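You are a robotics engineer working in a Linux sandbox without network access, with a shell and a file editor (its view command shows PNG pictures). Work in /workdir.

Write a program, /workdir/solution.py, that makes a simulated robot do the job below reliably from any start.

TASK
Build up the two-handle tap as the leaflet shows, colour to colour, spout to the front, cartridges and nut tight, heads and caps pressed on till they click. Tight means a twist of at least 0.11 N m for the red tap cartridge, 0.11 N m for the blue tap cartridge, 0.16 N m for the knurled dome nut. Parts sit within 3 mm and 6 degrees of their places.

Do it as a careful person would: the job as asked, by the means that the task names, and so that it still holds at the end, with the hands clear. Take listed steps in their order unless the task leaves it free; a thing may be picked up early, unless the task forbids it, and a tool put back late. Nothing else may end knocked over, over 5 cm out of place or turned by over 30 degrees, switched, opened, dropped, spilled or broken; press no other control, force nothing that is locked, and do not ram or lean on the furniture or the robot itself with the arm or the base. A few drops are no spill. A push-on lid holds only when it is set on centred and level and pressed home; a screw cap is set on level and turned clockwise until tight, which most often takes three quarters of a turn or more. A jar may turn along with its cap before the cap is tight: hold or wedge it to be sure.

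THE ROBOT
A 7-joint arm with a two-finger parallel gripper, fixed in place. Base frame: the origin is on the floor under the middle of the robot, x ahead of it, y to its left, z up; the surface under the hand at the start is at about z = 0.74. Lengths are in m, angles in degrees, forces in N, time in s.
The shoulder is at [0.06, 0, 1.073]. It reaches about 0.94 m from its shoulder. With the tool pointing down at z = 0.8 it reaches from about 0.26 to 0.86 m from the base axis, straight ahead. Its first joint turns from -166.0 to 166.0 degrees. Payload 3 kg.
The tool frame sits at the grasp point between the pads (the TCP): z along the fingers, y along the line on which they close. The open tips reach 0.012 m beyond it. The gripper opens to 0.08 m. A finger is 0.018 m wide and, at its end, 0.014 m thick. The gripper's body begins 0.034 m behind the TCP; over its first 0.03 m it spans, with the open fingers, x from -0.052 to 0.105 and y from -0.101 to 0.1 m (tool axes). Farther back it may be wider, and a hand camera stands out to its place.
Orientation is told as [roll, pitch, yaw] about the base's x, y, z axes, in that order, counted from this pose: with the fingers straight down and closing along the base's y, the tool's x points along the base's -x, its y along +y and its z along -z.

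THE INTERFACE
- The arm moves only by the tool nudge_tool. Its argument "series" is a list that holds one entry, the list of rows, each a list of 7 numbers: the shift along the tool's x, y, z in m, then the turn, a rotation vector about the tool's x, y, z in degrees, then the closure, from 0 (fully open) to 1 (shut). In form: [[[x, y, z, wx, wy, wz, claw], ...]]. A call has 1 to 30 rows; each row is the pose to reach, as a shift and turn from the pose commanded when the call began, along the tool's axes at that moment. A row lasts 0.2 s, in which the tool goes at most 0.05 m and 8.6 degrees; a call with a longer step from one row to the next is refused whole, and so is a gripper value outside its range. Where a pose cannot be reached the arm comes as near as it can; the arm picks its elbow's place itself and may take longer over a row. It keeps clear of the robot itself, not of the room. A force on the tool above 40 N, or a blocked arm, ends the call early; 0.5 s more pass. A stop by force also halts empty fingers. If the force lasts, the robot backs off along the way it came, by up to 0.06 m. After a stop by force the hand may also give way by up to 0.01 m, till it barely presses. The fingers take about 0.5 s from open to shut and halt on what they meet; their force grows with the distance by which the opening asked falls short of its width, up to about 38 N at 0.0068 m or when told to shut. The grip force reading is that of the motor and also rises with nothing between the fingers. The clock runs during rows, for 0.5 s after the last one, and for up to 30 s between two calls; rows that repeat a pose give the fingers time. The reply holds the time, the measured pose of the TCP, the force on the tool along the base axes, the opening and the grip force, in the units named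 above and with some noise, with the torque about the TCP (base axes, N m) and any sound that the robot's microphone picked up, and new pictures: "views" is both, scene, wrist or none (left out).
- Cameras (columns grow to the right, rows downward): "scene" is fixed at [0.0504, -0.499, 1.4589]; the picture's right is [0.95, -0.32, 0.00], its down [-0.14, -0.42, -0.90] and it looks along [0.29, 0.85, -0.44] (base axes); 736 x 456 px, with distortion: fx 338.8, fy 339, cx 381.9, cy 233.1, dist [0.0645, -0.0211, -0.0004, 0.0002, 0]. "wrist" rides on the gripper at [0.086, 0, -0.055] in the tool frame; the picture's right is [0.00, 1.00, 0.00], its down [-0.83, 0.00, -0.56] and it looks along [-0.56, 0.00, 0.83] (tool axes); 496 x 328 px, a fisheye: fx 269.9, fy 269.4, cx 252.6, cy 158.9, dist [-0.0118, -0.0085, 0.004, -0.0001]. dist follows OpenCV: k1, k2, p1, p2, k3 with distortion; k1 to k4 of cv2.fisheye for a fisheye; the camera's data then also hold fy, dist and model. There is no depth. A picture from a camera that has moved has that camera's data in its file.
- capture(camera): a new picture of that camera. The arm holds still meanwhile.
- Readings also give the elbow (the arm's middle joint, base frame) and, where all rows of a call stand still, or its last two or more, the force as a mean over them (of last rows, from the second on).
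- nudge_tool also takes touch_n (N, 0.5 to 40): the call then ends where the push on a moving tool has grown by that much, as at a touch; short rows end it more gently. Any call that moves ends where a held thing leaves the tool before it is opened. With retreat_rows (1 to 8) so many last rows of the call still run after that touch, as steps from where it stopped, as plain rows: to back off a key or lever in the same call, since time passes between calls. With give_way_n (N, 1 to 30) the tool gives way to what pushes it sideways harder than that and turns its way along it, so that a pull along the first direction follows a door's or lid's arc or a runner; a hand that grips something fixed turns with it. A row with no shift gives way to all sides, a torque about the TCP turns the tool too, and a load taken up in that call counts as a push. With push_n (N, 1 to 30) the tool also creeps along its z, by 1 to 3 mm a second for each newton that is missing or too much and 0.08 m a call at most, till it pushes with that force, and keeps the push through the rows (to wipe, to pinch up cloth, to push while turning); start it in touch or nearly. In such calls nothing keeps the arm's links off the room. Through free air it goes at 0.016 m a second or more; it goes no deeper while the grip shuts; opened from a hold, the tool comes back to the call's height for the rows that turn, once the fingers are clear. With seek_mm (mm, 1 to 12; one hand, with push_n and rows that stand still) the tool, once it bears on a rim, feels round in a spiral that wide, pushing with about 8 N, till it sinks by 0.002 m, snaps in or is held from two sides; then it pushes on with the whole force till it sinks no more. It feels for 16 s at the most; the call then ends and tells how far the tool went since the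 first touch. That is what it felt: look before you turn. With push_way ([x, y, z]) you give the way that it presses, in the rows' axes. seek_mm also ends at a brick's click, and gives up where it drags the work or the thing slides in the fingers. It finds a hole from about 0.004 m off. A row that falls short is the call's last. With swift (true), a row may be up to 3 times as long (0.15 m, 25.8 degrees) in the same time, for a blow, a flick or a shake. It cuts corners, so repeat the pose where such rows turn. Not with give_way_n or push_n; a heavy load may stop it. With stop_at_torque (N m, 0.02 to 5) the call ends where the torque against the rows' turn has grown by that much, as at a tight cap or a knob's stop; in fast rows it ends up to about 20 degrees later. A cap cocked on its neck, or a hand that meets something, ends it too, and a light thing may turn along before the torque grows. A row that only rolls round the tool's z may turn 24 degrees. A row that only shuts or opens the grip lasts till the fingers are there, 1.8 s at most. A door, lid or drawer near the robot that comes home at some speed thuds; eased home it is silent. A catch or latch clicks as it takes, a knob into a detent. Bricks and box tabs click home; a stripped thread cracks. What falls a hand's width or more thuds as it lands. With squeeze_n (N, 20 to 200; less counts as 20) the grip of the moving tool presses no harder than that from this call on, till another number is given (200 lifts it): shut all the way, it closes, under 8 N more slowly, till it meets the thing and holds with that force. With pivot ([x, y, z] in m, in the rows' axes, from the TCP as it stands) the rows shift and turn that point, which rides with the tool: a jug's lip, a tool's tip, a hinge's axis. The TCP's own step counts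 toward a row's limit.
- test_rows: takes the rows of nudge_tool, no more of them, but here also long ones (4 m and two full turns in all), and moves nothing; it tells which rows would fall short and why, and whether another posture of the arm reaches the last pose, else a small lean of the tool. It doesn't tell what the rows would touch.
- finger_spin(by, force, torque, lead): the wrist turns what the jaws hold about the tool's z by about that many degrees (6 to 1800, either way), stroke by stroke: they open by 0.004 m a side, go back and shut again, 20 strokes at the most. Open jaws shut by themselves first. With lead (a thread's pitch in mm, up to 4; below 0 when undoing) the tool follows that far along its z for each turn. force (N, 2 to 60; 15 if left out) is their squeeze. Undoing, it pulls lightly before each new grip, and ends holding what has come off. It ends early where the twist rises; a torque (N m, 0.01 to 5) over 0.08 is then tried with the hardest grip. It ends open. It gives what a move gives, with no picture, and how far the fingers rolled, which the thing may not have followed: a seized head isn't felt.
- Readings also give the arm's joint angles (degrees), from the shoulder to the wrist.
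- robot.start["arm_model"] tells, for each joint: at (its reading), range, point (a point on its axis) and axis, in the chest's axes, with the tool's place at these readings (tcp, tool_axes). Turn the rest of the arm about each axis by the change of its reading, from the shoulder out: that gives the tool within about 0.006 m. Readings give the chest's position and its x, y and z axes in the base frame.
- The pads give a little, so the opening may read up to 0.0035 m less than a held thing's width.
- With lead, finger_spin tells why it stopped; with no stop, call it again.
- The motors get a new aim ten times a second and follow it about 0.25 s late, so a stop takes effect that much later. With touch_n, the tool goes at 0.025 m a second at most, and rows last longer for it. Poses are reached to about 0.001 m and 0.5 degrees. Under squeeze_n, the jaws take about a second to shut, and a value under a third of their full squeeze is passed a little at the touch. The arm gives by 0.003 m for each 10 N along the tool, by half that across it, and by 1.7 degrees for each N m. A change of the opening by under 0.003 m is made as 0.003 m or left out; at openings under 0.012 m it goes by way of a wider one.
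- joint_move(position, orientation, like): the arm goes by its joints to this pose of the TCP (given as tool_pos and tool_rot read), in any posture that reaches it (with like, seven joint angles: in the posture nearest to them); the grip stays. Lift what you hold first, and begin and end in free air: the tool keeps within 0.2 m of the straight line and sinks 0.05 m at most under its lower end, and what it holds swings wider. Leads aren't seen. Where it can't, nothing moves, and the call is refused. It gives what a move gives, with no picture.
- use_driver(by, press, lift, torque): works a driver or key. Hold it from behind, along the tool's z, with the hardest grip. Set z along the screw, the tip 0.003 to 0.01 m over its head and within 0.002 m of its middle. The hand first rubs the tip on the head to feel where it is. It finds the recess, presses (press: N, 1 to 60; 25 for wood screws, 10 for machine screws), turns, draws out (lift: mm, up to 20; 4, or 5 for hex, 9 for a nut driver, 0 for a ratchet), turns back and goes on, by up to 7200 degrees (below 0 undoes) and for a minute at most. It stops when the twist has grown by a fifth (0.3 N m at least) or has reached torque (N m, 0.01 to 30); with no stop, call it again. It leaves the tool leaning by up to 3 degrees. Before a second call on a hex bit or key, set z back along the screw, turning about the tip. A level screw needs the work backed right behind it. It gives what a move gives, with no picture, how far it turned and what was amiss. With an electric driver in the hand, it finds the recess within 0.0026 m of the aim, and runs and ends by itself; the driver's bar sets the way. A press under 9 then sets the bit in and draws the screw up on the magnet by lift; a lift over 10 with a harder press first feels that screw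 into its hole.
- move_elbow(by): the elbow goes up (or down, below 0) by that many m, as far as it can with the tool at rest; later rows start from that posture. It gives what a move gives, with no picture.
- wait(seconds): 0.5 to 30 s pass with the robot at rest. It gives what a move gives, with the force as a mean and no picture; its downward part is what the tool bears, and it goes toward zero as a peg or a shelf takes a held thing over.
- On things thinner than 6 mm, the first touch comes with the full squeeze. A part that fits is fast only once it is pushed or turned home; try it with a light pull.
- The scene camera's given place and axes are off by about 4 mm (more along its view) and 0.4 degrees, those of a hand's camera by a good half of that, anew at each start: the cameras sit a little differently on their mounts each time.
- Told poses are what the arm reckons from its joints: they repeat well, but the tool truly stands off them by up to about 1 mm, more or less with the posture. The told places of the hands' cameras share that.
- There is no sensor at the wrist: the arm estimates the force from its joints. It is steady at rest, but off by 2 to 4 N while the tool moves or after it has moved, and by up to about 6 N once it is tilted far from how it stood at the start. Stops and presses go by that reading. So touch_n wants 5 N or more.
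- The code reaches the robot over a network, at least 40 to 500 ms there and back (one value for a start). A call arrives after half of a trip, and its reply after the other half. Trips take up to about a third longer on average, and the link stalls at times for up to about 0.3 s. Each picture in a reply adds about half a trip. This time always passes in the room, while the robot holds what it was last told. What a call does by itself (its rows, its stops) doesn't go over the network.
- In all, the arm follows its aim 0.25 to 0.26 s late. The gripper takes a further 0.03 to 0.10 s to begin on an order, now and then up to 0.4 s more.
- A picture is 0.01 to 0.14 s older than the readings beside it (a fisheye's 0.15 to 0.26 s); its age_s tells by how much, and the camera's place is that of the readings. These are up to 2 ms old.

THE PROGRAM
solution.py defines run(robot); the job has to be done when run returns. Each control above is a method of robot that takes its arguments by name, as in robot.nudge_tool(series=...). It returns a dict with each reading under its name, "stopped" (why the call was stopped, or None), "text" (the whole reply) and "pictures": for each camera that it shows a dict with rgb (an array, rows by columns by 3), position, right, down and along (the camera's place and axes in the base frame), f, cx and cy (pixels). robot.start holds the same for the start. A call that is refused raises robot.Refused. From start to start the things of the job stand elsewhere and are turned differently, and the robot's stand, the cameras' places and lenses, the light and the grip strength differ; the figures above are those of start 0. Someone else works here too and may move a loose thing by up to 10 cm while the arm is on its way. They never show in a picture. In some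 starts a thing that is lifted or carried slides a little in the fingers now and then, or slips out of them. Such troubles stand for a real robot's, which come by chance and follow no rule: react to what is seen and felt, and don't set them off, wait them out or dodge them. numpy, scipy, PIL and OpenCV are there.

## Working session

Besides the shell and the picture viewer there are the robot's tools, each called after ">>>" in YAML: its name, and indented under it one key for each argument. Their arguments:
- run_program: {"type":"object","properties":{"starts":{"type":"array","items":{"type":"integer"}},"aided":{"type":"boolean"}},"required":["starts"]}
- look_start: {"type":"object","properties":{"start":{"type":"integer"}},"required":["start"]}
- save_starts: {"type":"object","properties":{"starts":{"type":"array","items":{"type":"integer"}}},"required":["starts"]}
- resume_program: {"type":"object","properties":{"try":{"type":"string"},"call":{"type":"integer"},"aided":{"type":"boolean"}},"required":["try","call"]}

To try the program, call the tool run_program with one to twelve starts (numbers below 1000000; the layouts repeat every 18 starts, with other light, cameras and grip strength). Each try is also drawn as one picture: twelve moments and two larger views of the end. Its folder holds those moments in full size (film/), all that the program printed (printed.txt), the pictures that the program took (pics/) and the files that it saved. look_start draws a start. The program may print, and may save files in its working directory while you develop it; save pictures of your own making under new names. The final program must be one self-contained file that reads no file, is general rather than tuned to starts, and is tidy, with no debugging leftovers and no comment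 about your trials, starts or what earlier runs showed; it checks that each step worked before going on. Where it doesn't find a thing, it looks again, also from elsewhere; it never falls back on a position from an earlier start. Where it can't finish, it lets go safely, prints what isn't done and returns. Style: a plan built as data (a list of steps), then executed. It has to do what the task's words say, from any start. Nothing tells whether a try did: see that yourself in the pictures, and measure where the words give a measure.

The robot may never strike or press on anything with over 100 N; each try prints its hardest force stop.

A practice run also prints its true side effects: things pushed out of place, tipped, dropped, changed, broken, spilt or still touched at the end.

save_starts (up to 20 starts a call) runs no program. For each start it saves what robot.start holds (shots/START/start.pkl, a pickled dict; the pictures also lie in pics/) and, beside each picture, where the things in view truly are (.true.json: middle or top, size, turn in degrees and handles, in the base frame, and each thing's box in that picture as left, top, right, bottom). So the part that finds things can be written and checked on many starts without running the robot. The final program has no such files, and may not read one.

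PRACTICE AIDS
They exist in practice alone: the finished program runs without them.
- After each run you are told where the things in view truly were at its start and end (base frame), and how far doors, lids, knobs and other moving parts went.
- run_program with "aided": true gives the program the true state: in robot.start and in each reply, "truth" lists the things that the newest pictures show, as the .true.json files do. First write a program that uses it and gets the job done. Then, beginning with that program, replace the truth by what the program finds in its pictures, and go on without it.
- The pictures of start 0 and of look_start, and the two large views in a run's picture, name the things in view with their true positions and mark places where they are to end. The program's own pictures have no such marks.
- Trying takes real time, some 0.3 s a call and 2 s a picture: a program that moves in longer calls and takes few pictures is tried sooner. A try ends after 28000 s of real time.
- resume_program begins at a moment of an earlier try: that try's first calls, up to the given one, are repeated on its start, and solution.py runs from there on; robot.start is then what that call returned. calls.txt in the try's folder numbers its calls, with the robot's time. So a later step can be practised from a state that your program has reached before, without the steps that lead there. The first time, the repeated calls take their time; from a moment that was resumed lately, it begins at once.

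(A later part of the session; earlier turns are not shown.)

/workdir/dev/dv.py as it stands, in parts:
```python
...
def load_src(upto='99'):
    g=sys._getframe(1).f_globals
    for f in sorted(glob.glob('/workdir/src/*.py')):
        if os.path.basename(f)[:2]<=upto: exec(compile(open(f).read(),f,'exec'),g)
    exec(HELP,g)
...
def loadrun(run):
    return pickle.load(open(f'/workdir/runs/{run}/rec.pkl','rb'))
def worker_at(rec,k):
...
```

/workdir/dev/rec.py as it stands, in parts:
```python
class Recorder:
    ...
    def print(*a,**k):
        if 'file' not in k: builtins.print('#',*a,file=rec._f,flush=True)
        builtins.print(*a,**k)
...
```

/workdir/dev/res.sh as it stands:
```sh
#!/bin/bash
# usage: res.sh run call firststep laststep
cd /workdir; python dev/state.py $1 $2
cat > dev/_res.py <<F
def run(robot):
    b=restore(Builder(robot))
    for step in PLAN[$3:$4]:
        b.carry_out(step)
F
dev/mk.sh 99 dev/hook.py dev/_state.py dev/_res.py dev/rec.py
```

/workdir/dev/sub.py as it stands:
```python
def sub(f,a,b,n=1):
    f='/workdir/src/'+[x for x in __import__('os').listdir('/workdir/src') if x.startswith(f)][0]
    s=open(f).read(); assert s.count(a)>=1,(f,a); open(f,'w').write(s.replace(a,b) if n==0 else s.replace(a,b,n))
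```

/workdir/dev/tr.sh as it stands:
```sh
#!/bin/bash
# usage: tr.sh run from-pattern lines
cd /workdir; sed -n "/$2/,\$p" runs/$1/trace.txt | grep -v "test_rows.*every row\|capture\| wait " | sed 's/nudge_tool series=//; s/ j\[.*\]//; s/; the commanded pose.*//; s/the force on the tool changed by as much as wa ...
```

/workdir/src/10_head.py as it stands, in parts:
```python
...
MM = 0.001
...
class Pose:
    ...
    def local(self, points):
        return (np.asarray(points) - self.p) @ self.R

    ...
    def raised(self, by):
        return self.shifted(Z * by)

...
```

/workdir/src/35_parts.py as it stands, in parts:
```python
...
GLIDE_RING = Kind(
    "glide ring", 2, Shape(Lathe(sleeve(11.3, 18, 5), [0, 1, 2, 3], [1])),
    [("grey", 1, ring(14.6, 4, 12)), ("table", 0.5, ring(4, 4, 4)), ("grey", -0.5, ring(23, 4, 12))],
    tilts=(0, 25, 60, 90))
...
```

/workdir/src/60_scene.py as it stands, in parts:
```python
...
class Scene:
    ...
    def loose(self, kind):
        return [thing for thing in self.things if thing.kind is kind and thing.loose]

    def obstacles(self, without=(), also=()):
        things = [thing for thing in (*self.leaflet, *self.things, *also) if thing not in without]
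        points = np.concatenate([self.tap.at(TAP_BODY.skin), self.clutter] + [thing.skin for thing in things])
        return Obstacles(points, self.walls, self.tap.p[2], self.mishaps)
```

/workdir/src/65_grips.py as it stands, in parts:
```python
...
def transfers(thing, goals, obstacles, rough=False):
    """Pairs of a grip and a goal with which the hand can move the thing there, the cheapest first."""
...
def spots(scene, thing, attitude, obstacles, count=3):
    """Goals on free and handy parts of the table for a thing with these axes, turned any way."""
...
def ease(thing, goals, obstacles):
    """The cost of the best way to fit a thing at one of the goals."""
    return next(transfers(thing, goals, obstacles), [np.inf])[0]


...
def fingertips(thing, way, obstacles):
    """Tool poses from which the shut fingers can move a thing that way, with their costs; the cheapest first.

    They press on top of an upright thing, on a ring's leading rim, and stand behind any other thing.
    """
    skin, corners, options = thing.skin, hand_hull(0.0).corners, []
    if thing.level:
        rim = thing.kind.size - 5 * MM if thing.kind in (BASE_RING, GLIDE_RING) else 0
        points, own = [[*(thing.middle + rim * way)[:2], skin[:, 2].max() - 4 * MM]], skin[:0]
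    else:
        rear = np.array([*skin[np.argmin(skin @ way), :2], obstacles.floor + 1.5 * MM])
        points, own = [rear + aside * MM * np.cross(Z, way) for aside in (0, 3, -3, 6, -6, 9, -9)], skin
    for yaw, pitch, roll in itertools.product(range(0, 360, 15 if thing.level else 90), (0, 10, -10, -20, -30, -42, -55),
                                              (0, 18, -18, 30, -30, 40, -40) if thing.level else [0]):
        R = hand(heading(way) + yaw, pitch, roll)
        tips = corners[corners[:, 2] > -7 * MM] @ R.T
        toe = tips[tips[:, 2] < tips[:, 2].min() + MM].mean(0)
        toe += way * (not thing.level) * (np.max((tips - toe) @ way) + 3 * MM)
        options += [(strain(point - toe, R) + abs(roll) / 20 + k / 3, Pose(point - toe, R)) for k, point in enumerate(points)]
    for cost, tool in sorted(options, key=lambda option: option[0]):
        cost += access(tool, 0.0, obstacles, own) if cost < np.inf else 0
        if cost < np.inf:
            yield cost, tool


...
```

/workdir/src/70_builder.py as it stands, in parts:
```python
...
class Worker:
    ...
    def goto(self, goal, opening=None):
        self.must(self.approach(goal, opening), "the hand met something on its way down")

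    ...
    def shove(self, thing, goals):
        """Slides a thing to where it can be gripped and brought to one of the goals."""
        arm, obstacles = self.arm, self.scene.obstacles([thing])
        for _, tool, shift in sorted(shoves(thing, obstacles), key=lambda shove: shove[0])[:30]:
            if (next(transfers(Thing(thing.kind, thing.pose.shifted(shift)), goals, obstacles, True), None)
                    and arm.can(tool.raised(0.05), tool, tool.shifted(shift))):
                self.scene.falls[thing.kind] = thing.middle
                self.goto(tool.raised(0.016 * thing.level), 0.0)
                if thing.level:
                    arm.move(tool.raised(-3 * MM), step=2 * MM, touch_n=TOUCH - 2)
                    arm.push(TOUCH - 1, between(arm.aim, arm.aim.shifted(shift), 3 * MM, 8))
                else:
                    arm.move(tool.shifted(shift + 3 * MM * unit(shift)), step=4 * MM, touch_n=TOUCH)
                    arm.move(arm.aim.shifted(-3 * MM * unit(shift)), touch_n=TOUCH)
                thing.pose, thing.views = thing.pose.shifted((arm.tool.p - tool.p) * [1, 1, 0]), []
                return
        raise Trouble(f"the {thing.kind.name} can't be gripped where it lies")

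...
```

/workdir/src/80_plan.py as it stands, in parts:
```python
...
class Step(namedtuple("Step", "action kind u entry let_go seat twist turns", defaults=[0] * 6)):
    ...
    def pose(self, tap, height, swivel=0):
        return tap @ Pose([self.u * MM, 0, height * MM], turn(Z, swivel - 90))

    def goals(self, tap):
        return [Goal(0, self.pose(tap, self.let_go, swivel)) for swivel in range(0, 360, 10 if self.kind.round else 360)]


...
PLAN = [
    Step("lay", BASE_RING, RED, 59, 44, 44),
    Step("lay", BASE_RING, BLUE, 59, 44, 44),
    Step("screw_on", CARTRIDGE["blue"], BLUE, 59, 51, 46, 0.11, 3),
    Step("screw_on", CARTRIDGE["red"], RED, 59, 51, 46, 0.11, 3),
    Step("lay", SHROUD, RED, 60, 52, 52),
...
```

```bash
cd /workdir; grep -n ">> \(lay\|take\|stage\|shove\|put_down\|clear_front\|square\)\|Setback" runs/045_start7/trace.txt | cut -c1-100 | sed -n 18,70p; dev/tr.sh 045_start7 ">> shove" 40
```

```text
416:# >> take red head grip(c0.2 w44 lean0 roll0) [470s]
430:# >> put_down  [482s]
441:# >> stage red cap red cap@-90   [500s]
443:# >> take red cap grip(c0.7 w22 lean0 roll0) [501s]
457:# >> put_down  [511s]
468:# >> stage blue cap blue cap@90   [522s]
470:# >> take blue cap grip(c0.7 w22 lean0 roll0) [524s]
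484:# >> put_down  [533s]
496:# >> lay spout@0 [545s]
515:# >> stage spout spout@0  [557s]
517:# >> take spout grip(c4.5 w36 lean25 roll0) [596s]
530:# >> put_down  [606s]
563:# >> take spout grip(c0.7 w36 lean1 roll0) [643s]
596:# >> square_spout spout@0 [678s]
607:# >> lay glide ring@0 [684s]
609:# >> stage glide ring glide ring@0  [684s]
610:# >> shove glide ring  [685s]
647:# >> stage glide ring glide ring@0  [712s]
648:# >> shove glide ring  [713s]
684:# >> stage glide ring glide ring@0  [747s]
685:# >> shove glide ring  [748s]
721:# >> stage glide ring glide ring@0  [779s]
722:# >> shove glide ring  [780s]
758:# >> stage glide ring glide ring@0  [812s]
759:# >> shove glide ring  [813s]
795:# >> stage glide ring glide ring@0  [847s]
796:# >> shove glide ring  [848s]
832:# >> stage glide ring glide ring@0  [880s]
833:# >> shove glide ring  [881s]
869:# >> stage glide ring glide ring@0  [917s]
870:# >> shove glide ring  [917s]
906:# >> stage glide ring glide ring@0  [951s]
907:# >> shove glide ring  [952s]
943:# >> stage glide ring glide ring@0  [984s]
944:# >> shove glide ring  [985s]
980:# >> stage glide ring glide ring@0  [1019s]
981:# >> shove glide ring  [1019s]
1017:# >> stage glide ring glide ring@0  [1053s]
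1018:# >> shove glide ring  [1054s]
1026:# Setback: the glide ring can't be brought to a good place.
1084:# >> lay glide ring@0 [1111s]
1113:# >> stage glide ring glide ring@0  [1132s]
1114:# >> shove glide ring  [1133s]
1150:# >> stage glide ring glide ring@0  [1168s]
1151:# >> shove glide ring  [1169s]
1187:# >> stage glide ring glide ring@0  [1206s]
1188:# >> shove glide ring  [1207s]
1224:# >> stage glide ring glide ring@0  [1241s]
1225:# >> shove glide ring  [1242s]
1261:# >> stage glide ring glide ring@0  [1279s]
1262:# >> shove glide ring  [1280s]
1298:# >> stage glide ring glide ring@0  [1315s]
1299:# >> shove glide ring  [1316s]
# >> shove glide ring  [685s]
465 1rows claw0.69 touch_n=20.0 t674.2 p[0.3999, 0.4835, 0.8951] r[-0.3, -0.4, 89.8] F[0.8, 0.5, -0.6] Tz-0.13 w0.0247 
466 1rows claw1.00 t675.6 p[0.4, 0.4836, 0.895] r[-0.3, -0.4, 89.8] F[0.8, 0.5, -0.6] Tz-0.13 w0.0
468 8rows claw1.00 t678.1 p[0.5735, 0.6279, 0.823] r[0.0, -29.8, 120.2] F[-1.4, 0.3, 3.0] Tz0.31 w0.0 
469 2rows claw1.00 touch_n=8 t680.6 p[0.5735, 0.628, 0.7725] r[0.0, -29.8, 120.2] F[1.7, 1.1, 1.2] Tz0.43 w0.0 
470 10rows claw1.00 touch_n=6 t683.1 p[0.5736, 0.6278, 0.7595] r[0.1, -30.1, 119.8] F[0.3, -1.6, 3.3] Tz0.23 w0.0 stopped in row 9: touch
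471 9rows claw1.00 push_n=7 push_way=[0.5015107371594574, -0.001509973315117541, 0.8651501028690717] t685.5 p[0.585, 0.6078, 0.7555] r[-0.1, -30.3, 119.9] F[-0.3, 4.8, 7.5] Tz0.29 w0.0 
# >> inspect glide ring [695s]
473 2rows claw1.00 touch_n=20.0 t689.0 p[0.5856, 0.607, 0.8229] r[0.1, -30.1, 119.8] F[1.8, 1.2, 1.1] Tz0.21 w0.0 
475 19rows claw1.00 t693.5 p[0.5588, 0.6258, 0.8279] r[-0.1, -5.0, -9.7] F[0.9, 1.8, 0.4] Tz0.15 w0.0 
476 1rows claw1.00 views=wrist t694.2 p[0.5587, 0.6258, 0.8278] r[-0.1, -5.0, -9.6] F[1.0, 1.9, -0.2] Tz0.09 w0.0 pic 56
479 8rows claw1.00 t697.0 p[0.5684, 0.6153, 0.8293] r[-0.1, 0.0, 45.5] F[-0.6, 1.9, 0.7] Tz0.15 w0.0 
480 1rows claw1.00 views=wrist t697.8 p[0.5684, 0.6153, 0.8294] r[-0.1, 0.0, 45.5] F[-0.6, 1.9, 0.8] Tz0.14 w0.0 pic 57
483 8rows claw1.00 t700.4 p[0.5791, 0.6056, 0.8294] r[-0.2, -4.8, 100.3] F[-0.4, 0.7, 1.0] Tz0.19 w0.0 
484 1rows claw1.00 views=wrist t701.1 p[0.5792, 0.6057, 0.8286] r[-0.1, -4.8, 100.2] F[-0.6, 0.8, -0.1] Tz0.26 w0.0 pic 58
  refine glide ring n3 fit 0.07 d[-0.44  0.83  0.  ] turn 0.0
  refine glide ring n3 fit 0.73 d[ 0.46 -0.49  0.  ] turn 0.0
  refine glide ring n3 fit 0.73 d[-3.03 -0.46  0.  ] turn 0.0
  refine glide ring n3 fit 0.29 d[1.53 1.12 0.  ] turn 0.0
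  refine glide ring n3 fit 0.47 d[ 0.3   0.86 -0.68] turn 13.4
  refine glide ring n3 fit 0.48 d[ 0.72  0.75 -1.46] turn 3.0
  refine glide ring n3 fit 0.47 d[ 0.18  0.79 -0.37] turn 8.9
  refine glide ring n3 fit 0.32 d[ 0.13 -0.78  0.34] turn 0.6
  refine glide ring n3 fit 0.32 d[-0.34 -0.69  0.24] turn 0.7
  refine glide ring n3 fit 0.29 d[-0.4   0.13  1.21] turn 0.9
  refine glide ring n3 fit 0.34 d[-0.68  1.3  -0.58] turn 4.4
  refine glide ring n3 fit 0.33 d[-0.01  0.23  2.21] turn 6.6
  refine glide ring n3 fit 0.35 d[-0.4   1.06 -0.83] turn 4.0
#   inspect glide ring 3 0.73 [(0, 0.73), (0, 0.73), (27, 0.48), (32, 0.47), (32, 0.47), (87, 0.35), (93, 0.34)]
# >> stage glide ring glide ring@0  [712s]
# >> shove glide ring  [713s]
486 1rows claw1.00 t711.5 p[0.5792, 0.6057, 0.8287] r[-0.1, -4.8, 100.2] F[-0.6, 0.8, -0.1] Tz0.27 w0.0
488 5rows claw1.00 t713.2 p[0.5739, 0.6282, 0.8229] r[0.0, -30.1, 120.0] F[1.5, 1.3, 3.3] Tz0.31 w0.0 
489 2rows claw1.00 touch_n=8 t715.8 p[0.5736, 0.6277, 0.7725] r[0.0, -30.1, 120.0] F[-0.4, -0.3, 3.8] Tz0.45 w0.0 
490 10rows claw1.00 touch_n=6 t718.6 p[0.5738, 0.6279, 0.7587] r[0.0, -30.0, 120.0] F[0.3, 0.4, 3.4] Tz0.26 w0.0 stopped in row 10: touch
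491 9rows claw1.00 push_n=7 push_way=[0.5, -2.7755575615628914e-17, 0.8660254037844386] t721.0 p[0.5853, 0.6073, 0.7557] r[-0.1, -30.2, 120.1] F[-2.2, 4.3, 4.7] Tz0.11 w0.0 
# >> inspect glide ring [730s]
493 2rows claw1.00 touch_n=20.0 t724.5 p[0.5857, 0.6062, 0.8236] r[0.0, -30.0, 120.0] F[1.4, -0.5, 2.5] Tz0.12 w0.0 
495 19rows claw1.00 t728.9 p[0.5588, 0.6255, 0.8283] r[-0.3, -5.0, -9.8] F[0.0, 3.2, -1.0] Tz0.1 w0.0 
496 1rows claw1.00 views=wrist t729.7 p[0.559, 0.6253, 0.8283] r[-0.3, -4.9, -9.6] F[0.0, 2.9, -1.1] Tz0.1 w0.0 pic 59
```

View /workdir/runs/045_start7/film.png

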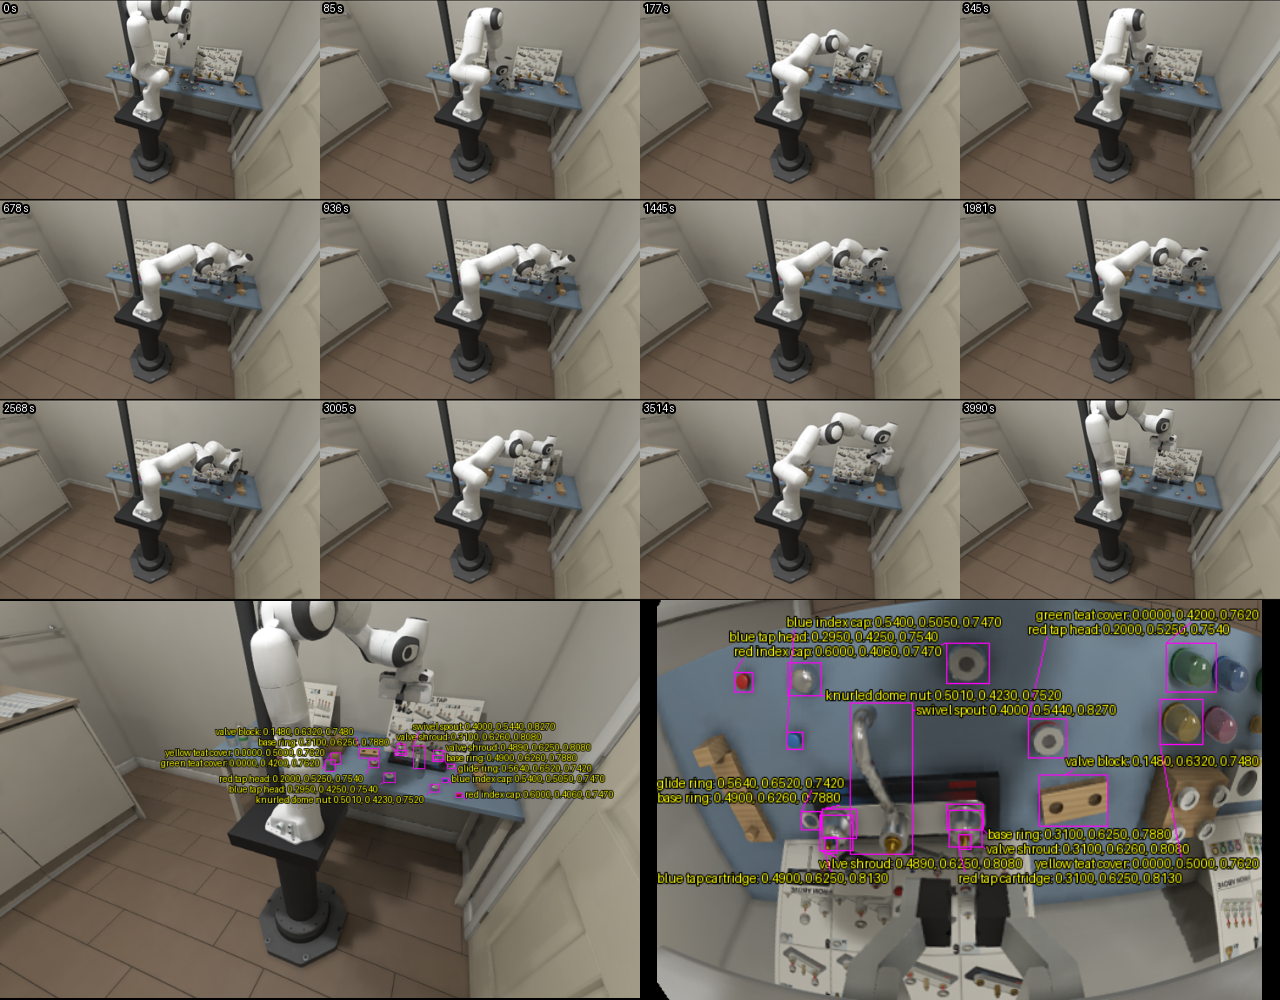

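```bash
cd /workdir/dev; grep -n "radius" ../src/30_fit.py | head -5; python - <<'E'
from sub import sub
sub('65','rim = thing.kind.size - 5 * MM if','rim = thing.kind.shape.pieces[0].radius - 5 * MM if')
sub('70','''                self.scene.falls[thing.kind] = thing.middle
                self.goto(tool.raised(0.016''','''                self.scene.falls[thing.kind] = thing.middle
                self.scene.mishaps.append(tool)
                self.goto(tool.raised(0.016''')
E
cat > h10.py <<'E'
from dv import *
load_src()
rec=loadrun('045_start7')
for k,d in enumerate(rec['dump']):
    if d[0] in('lay','screw_on','shove') and d[1]<470:
        w=worker_at(rec,k); sc=w.scene
        t=max(sc.loose(GLIDE_RING),key=lambda t:t.pose.p[1]); ob=sc.obstacles([t])
        print(d[0],d[1],d[3],sc.tap.local(t.pose.p)*1e3,ease(t,PLAN[6].goals(sc.tap),ob),next(transfers(t,spots(sc,t,np.eye(3),ob),ob,True),[np.inf])[0])
E
OMP_NUM_THREADS=1 python h10.py; cd ..; dev/res.sh 045_start7 464 10 17
```

```text
4:def ring(radius, z, count):
6:    return np.stack([radius * np.cos(t), radius * np.sin(t), z + 0 * t], 1)
14:    """A turned solid. profile is a closed polygon of (radius, height); rims and walls are the
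23:        self.radius, self.height = self.profile.max(0)
69:            t = np.arctan2(self.RISE * np.sin(slope), 0.84 * self.radius * np.cos(slope))
lay 67 ['base ring@-90'] [164.25  18.12   0.  ] inf inf
lay 90 ['base ring@90'] [164.25  18.12   0.  ] inf inf
screw_on 111 ['blue cartridge@90'] [164.25  18.12   0.  ] inf inf
screw_on 171 ['red cartridge@-90'] [164.25  18.12   0.  ] inf inf
lay 235 ['shroud@-90'] [164.25  18.12   0.  ] inf inf
lay 260 ['shroud@90'] [164.25  18.12   0.  ] inf inf
lay 283 ['glide ring@0'] [164.25  18.12   0.  ] inf inf
lay 381 ['spout@0'] [164.25  18.12   0.  ] inf inf
lay 463 ['glide ring@0'] [164.25  18.12   0.  ] inf inf
shove 463 ['glide ring', ''] [164.25  18.12   0.  ] inf inf
state from shove 463 ['glide ring', '']
2128 solution.py
```

>>> resume_program:
  try: "045_start7"
  call: 464
  aided: true

```text
start 7: the program ran to its end; ended at 1082 s after 274 calls; force stops 0; side effects: none; picture: runs/046_start7/film.png
truly, at the start (base frame, m): base ring middle [0.205, 0.423, 0.744], turned -86.0 degrees; valve shroud middle [0.19, 0.547, 0.756], turned -91.0 degrees; base ring middle [0.119, 0.481, 0.744], turned 158.0 degrees; valve shroud middle [0.251, 0.521, 0.756], turned -84.0 degrees; glide ring middle [0.457, 0.413, 0.742], turned 23.0 degrees; glide ring middle [0.564, 0.643, 0.742], turned -22.0 degrees; swivel spout middle [0.693, 0.562, 0.762], turned 43.0 degrees; red tap cartridge middle [0.177, 0.637, 0.77], turned 11.0 degrees; red tap head middle [0.372, 0.436, 0.754], turned -4.0 degrees; red index cap middle [0.309, 0.529, 0.747], turned 4.0 degrees; blue tap cartridge middle [0.118, 0.626, 0.77], turned 11.0 degrees; blue tap head middle [0.295, 0.425, 0.754], turned 4.0 degrees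; blue index cap middle [0.358, 0.502, 0.747], turned 11.0 degrees; knurled dome nut middle [0.448, 0.499, 0.752], turned -148.0 degrees; vent tube middle [-0.007, 0.592, 0.784], turned 0.0 degrees; yellow teat cover middle [0.0, 0.5, 0.762], turned 0.0 degrees
truly, at the end (base frame, m): base ring middle [0.31, 0.625, 0.788], turned -14.0 degrees; valve shroud middle [0.31, 0.626, 0.808], turned -79.0 degrees; base ring middle [0.49, 0.626, 0.788], turned 59.0 degrees; valve shroud middle [0.489, 0.625, 0.808], turned -84.0 degrees; glide ring middle [0.4, 0.625, 0.787], turned 32.0 degrees; glide ring middle [0.4, 0.625, 0.832], turned 4.0 degrees; swivel spout middle [0.4, 0.545, 0.828], turned 0.0 degrees; red tap head middle [0.31, 0.625, 0.84], turned 36.0 degrees; red index cap middle [0.31, 0.625, 0.855], turned 3.0 degrees; blue tap head middle [0.49, 0.625, 0.84], turned 14.0 degrees; blue index cap middle [0.49, 0.625, 0.855], turned 1.0 degrees; knurled dome nut middle [0.4, 0.625, 0.846], turned 173.0 degrees; tap leaflet middle [0.425, 0.788, 0.873], turned 0.0 degrees; spout rest middle [0.692, 0.586, 0.763], turned 3.0 degrees; valve block middle [0.148, 0.632, 0.748], turned 11.0 degrees
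  inspect glide ring 3 0.74 [(0, 0.74), (0, 0.74), (0, 0.74), (27, 0.46), (27, 0.46), (29, 0.46), (60, 0.33)]
  inspect glide ring 4 0.77 [(0, 0.77), (0, 0.77), (2, 0.77), (10, 0.66), (10, 0.66), (56, 0.41), (56, 0.33)]
  brass glide ring 0.0
  SLID knurled dome nut call 92 [-2.55  0.17  0.2 ] 0 w 0.0346
  test dome nut 35.7/0.45 35.7/0.32 35.3/0.41 35.0/0.19 34.6/0.37 35.3/0.42
  proud dome nut -0.8 [0.1 1.1 1. ] 0
  proud red head -0.4 [-1.  -1.8  4.6] 1
  proud blue head -0.4 [-5.4 -6.9 21.5] 2
  proud red cap 0.2 [-0.5 -1.5  4.8] 3
  proud blue cap 1.1 [-2.  -6.4 21.4] 3
```

```bash
cd /workdir; ls; wc -l src/*; ls runs | tail -5; cat dev/mk.sh
```

```text
data
dev
old
pics
runs
shots
solution.py
src
start0
    86 src/10_head.py
   150 src/20_view.py
   188 src/30_fit.py
   123 src/35_parts.py
   157 src/40_arm.py
    71 src/50_tap.py
   221 src/55_find.py
   164 src/60_scene.py
   250 src/65_grips.py
   323 src/70_builder.py
   276 src/80_plan.py
  2009 total
045_start0
045_start4
045_start7
045_start8
046_start7
#!/bin/bash
# usage: mk.sh upto extra files...
cd /workdir; up=$1; shift
: > solution.py
for f in src/*.py; do b=$(basename $f); if [[ ! "${b:0:2}" > "$up" ]]; then cat $f >> solution.py; fi; done
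for f in "$@"; do echo >> solution.py; cat $f >> solution.py; done
python -c "import ast;ast.parse(open('solution.py').read())" && wc -l solution.py
```

```bash
cd /workdir; cat src/80_plan*
```

```text
# ---------------------------------------------------------------- building the tap

class Step(namedtuple("Step", "action kind u entry let_go seat twist turns", defaults=[0] * 6)):
    """u is the place along the tap. Heights are those of the part's foot over the table, in mm:
    where it first meets its guide, where the fingers leave it, and where it ends."""

    def pose(self, tap, height, swivel=0):
        return tap @ Pose([self.u * MM, 0, height * MM], turn(Z, swivel - 90))

    def goals(self, tap):
        return [Goal(0, self.pose(tap, self.let_go, swivel)) for swivel in range(0, 360, 10 if self.kind.round else 360)]


def stands(thing):
    return thing.kind.round and thing.pose.axis[2] > 0.99


def toppled(thing):
    """Whether a thing lies in a way that no single move of the hand can put right."""
    return thing.kind.round and thing.kind not in CARTRIDGE.values() and thing.pose.axis[2] < 0.75


class Builder(Worker):
    """The actions that the steps of the plan name."""

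    EASY, TRIES = 5.5, 7

    def __init__(self, robot):
        super().__init__(robot)
        self.fitted = {}

    def resting_places(self, thing, step, obstacles):
        """Goals on the table for a thing; each also costs what it takes to fit the thing from there."""
        kind, seats, goals = thing.kind, step.goals(self.scene.tap), []
        attitudes = [turn(Y, 11.5) if kind is SPOUT else np.eye(3)] + [thing.pose.R] * int(thing.pose.axis[2] < 0.7)
        for attitude in attitudes:
            known = {}
            for goal in spots(self.scene, thing, attitude, obstacles, 3 if attitude[2, 2] > 0.7 else 5):
                moved = Thing(kind, goal.pose)
                key = tuple(goal.pose.p.round(3)) if stands(moved) else len(known)
                if key not in known:
                    known[key] = min(ease(moved, seats, obstacles), 30)
                goals.append((Goal(goal.cost + known[key], goal.pose), known[key]))
        return goals

    def stage(self, thing, step, cost, also=()):
        """Moves a thing to a place from which it is clearly easier to fit than at this cost, if there is one."""
        places = self.resting_places(thing, step, self.scene.obstacles([thing], also))
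        goals = [goal for goal, then in places if then < cost - 1]
        moved = self.shift(thing, goals)
        if not moved and cost == np.inf:
            self.shove(thing, goals)
        return moved or cost == np.inf

    def fetch(self, step):
        """Takes the step's part in a grip that can fit it; returns the pose to bring it to."""
        scene, kind = self.scene, step.kind
        if not scene.loose(kind):
            self.search(kind)
        for _ in range(12):
            things = sorted(scene.loose(kind), key=lambda thing: (not stands(thing), not thing.views))
            self.must(things, f"no {kind.name} is in sight")
            thing = things[0]
            sure = stands(thing) and kind not in scene.falls
            if not (sure or thing.views or self.inspect(thing)):
                scene.things.remove(thing)
                self.search(kind)
            elif toppled(thing):
                scene.falls[kind] = thing.middle
                self.turn_over(thing)
            else:
                way = self.choose(list(filter(stands, things)) if sure else [thing], step.goals(scene.tap))
                if (way.cost < self.EASY or not self.stage(way.thing, step, way.cost)) and self.take(way.thing, way.grip):
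                    return way.goal.pose
        raise Trouble(f"the {kind.name} can't be brought to a good place")

    def insert(self, step, force=10, **options):
        """Brings the step's part over its place and lowers it, feeling for the way where it meets a rim."""
        arm, tool = self.arm, self.fetch(step) @ self.hold.inverse()
        lead = (step.entry - step.let_go) * MM
        self.goto(tool.raised(lead + 0.016))
        if arm.move(tool.raised(lead + 4 * MM), touch_n=TOUCH):
            arm.settle(tool.raised(lead + 4 * MM))
        guided = False
        for spiral in (4, 7, 10, 0):
            arm.move(Pose([*arm.aim.p[:2], tool.p[2] - 2 * MM], tool.R), step=3 * MM, touch_n=TOUCH - 2)
            self.must(arm.width > 0.008, f"the {step.kind.name} slipped out")
            if arm.tool.p[2] < tool.p[2] + min(lead - 3 * MM, 6 * MM if guided else 2.5 * MM):
                return
            self.must(spiral, f"the {step.kind.name} does not go onto its place")
            arm.push(force, seek_mm=spiral, **options)
            guided = "two sides" in arm.text or "snap" in arm.text
            if guided and lead < 6 * MM:
                return

    def mount(self, step, **push):
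        """The step's part, which is put on its place unless it is there already."""
        if step not in self.fitted:
            self.insert(step, **push)
            thing = self.fitted[step] = self.load
            self.arm.move(self.arm.aim.raised(0.3 * MM))
            self.let_go()
            thing.pose, thing.loose = step.pose(self.scene.tap, step.let_go if step.turns else step.seat), False
        return self.fitted[step]

    def expect(self, step, there):
        """Gives the step's part up for lost unless it was found on its place."""
        if not there:
            self.fitted.pop(step).loose = True
            self.scene.falls[step.kind] = self.arm.tool.p
            raise Trouble(f"the {step.kind.name} is not on the tap")

    def stance(self, step, heights, opening, arcs=(0,)):
        """A pose of the hand on the axis of the step's seated part, and the arc that it can turn clockwise from there."""
        seat, obstacles = step.pose(self.scene.tap, step.seat), self.scene.obstacles([self.fitted[step]])
        out, options = heading(seat.p - SHOULDER), []
        for height, arc, pitch, middle in itertools.product(heights, arcs, range(0, -25, -4), range(-30, 91, 15)):
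            tools = [Pose(seat.at(height * Z), hand(out + middle + arc / 2 - yaw, pitch)) for yaw in range(0, arc + 1, 10)]
            cost = max(strain(tool.p, tool.R) for tool in tools) - arc / 100 + 2 * (pitch < 0) + 100 * height
            options.append((cost, arc, tools))
        for cost, arc, tools in sorted(options, key=lambda option: option[0]):
            if cost < np.inf and all(obstacles.hand_gap(tool, opening) > 0 for tool in tools) and self.arm.can(*tools[::3]):
                return tools[0], arc
        raise Trouble(f"the {step.kind.name} can't be reached on the tap")

    def press_top(self, step, force=TOUCH):
        """Presses on the step's part with the shut fingertips; returns how far it stands over its seat."""
        arm, (tool, _) = self.arm, self.stance(step, [step.kind.ends[1, 2] + 0.012], 0.0)
        tool = tool.shifted(-0.012 * (tool.axis + Z) + MM * Z)
        self.goto(tool.raised(0.018), 0.0)
        arm.move(tool.raised(-0.005 - 0.3 * MM * force), step=1.5 * MM, touch_n=force)
        proud = arm.tool.p[2] - tool.p[2]
        print("  proud", step.kind.name, round(proud / MM, 1), arm.force, arm.snaps)
        self.must(arm.move(tool.raised(0.02), step=0.01), "the hand could not rise")
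        self.expect(step, proud > -3 * MM)
        return proud

    def lay(self, step):
        """Lays the part on its place and sees that it hides the brass that it goes round."""
        thing = self.mount(step)
        self.rise()
        view, collar = self.arm.look(), step.kind.shape.pieces[0]
        points = thing.pose.at(ring(collar.profile[0, 0], collar.height / 2, 36))
        facing = points[np.argsort(np.linalg.norm(points - view.pose.p, axis=1))[:9]]
        print("  brass", thing.kind.name, view.read("brass", facing).mean().round(2))
        self.expect(step, view.read("brass", facing).mean() < 0.6)

    def click_on(self, step):
        """Pushes the part on while it is held, and presses it home from above."""
        snaps = self.arm.snaps
        self.mount(step, force=26, squeeze_n=60)
        for force in (27, 33):
            proud = self.press_top(step, force)
            if self.arm.snaps > snaps:
                break
        self.must(proud < 2.5 * MM, f"the {step.kind.name} does not click home")

    def stroke(self, step, start, arc, pace):
        """Grips the part at the tool pose start, turns it by arc, in calls of pace degrees, and goes back open.

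        Returns whether it was tight: then it bears the twist, and its corners wedge the fingers apart.
        """
        arm, thing, handle = self.arm, self.fitted[step], HANDLES[step.kind][0]
        rows = int(np.ceil(pace / (20 if start.axis[2] < -0.9999 else 7.5)))
        sink = min(thing.pose.p[2] - step.pose(self.scene.tap, step.seat).p[2],
                   (step.let_go - step.seat) * MM / step.turns * arc / 360)
        poses = [(thing.pose @ start).turned(turn(Z, -arc * t)).raised(-sink * t) for t in np.linspace(0, 1, 1 + rows * arc // pace)]
        arm.opening, narrowest, tight, log = 0, OPEN, False, []
        for done in range(rows + 1, len(poses) + 1, rows):
            arm.follow(poses[done - rows - 1:done], squeeze_n=SQUEEZE + 4)
            self.must(abs(arm.width - handle.width) < 4 * MM, f"the {step.kind.name} is not between the fingers")
            narrowest = min(narrowest, arm.width)
            tight = arm.width > narrowest + 0.4 * MM and arm.torque[2] > step.twist + 0.06
            log.append(f"{arm.width*1e3:.1f}/{arm.torque[2]:.2f}")
            if tight:
                break
        if pace < arc: print("  test", step.kind.name, *log)
        thing.pose, arm.opening = thing.pose.raised(-sink), handle.width + 8 * MM
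        self.must(arm.follow(poses[:done][::-1]), "the hand could not turn back")
        arm.trust(0.4)
        return tight

    def screw_on(self, step):
        """Turns the part down stroke by stroke, and on till it is tight; the fingers slip long before a thread gives."""
        thing, handle = self.mount(step), HANDLES[step.kind][0]
        seat = step.pose(self.scene.tap, step.seat)
        tool, arc = self.stance(step, handle.points[0, 2] + np.array([13, 16]) * MM, handle.width + 8 * MM, (120, 60))
        start = seat.inverse() @ tool
        self.goto(thing.pose @ start, handle.width + 8 * MM)
        self.arm.settle(thing.pose @ start)
        while thing.pose.p[2] > seat.p[2] + 0.1 * MM:
            self.stroke(step, start, arc, arc)
        for _ in range(4):
            for _ in range(240 // arc):
                self.stroke(step, start, arc, arc)
            if self.stroke(step, start, 60, 5):
                self.must(self.press_top(step) < 2 * MM, f"the {step.kind.name} is stuck over its seat")
                return
        raise Trouble(f"the {step.kind.name} does not get tight")

    def square_spout(self, step):
        """Swivels the spout to the front by pinching its tube at the place where it belongs."""
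        arm, tap = self.arm, self.scene.tap
        point = step.pose(tap, step.seat).at(np.array([142, 0, 71]) * MM)
        tool = min((Pose(point, hand(heading(tap.R[:, 1]) + yaw)) for yaw in (0, 180)), key=lambda t: strain(t.p, t.R))
        self.goto(tool, OPEN)
        arm.settle(tool)
        arm.grip(0, squeeze_n=20)
        self.must(abs(arm.width - 0.016) < 4 * MM, "the spout is not between the fingers")
        self.let_go()

    def clear_front(self, step):
        """Moves the loose parts that the mounted spout would hang over."""
        scene = self.scene
        spout = Thing(SPOUT, step.pose(scene.tap, step.seat))
        for later in (s for s in PLAN[PLAN.index(step):] if s.kind is not SPOUT):
            for thing in scene.loose(later.kind):
                seats, others = later.goals(scene.tap), [thing, *scene.loose(SPOUT)]
                cost = min(ease(thing, seats, scene.obstacles(others, [spout])), 30)
                if cost > ease(thing, seats, scene.obstacles(others)) + 1.2:
                    self.stage(thing, later, cost, [spout])

    def carry_out(self, step):
        """Does a step; after a mishap it frees the hand, looks at everything again and starts the step anew."""
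        for attempt in range(self.TRIES):
            try:
                if attempt:
                    self.free_hand()
                    self.survey()
                self.unwind()
                return getattr(self, step.action)(step)
            except (Trouble, self.arm.robot.Refused) as trouble:
                print(f"Setback: {trouble}.")
                self.scene.mishaps.append(self.arm.tool)
        raise Trouble(f"a step went wrong {self.TRIES} times")


RED, BLUE = -90, 90
PLAN = [
    Step("lay", BASE_RING, RED, 59, 44, 44),
    Step("lay", BASE_RING, BLUE, 59, 44, 44),
    Step("screw_on", CARTRIDGE["blue"], BLUE, 59, 51, 46, 0.11, 3),
    Step("screw_on", CARTRIDGE["red"], RED, 59, 51, 46, 0.11, 3),
    Step("lay", SHROUD, RED, 60, 52, 52),
    Step("lay", SHROUD, BLUE, 60, 52, 52),
    Step("lay", GLIDE_RING, 0, 94, 66, 44),
    Step("clear_front", SPOUT, 0, seat=49),
    Step("lay", SPOUT, 0, 94, 49, 49),
    Step("square_spout", SPOUT, 0, seat=49),
    Step("lay", GLIDE_RING, 0, 94, 89, 89),
    Step("screw_on", NUT, 0, 107, 105, 94.5, 0.16, 6),
    Step("square_spout", SPOUT, 0, seat=49),
    Step("click_on", HEAD["red"], RED, 100, 88, 86),
    Step("click_on", HEAD["blue"], BLUE, 100, 88, 86),
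    Step("click_on", CAP["red"], RED, 114, 111, 107.6),
    Step("click_on", CAP["blue"], BLUE, 114, 111, 107.6),
]


def run(robot):
    builder, steps = Builder(robot), list(PLAN)
    try:
        builder.find_tap()
        builder.survey()
        while steps:
            builder.carry_out(steps[0])
            steps.pop(0)
        print("The tap is built up.")
    except (Trouble, robot.Refused) as trouble:
        print(f"Giving up, as {trouble}. Not done:")
        for step in steps:
            print(f"  {step.action.replace('_', ' ')}: {step.kind.name}")
    if builder.scene:
        builder.retreat()
```

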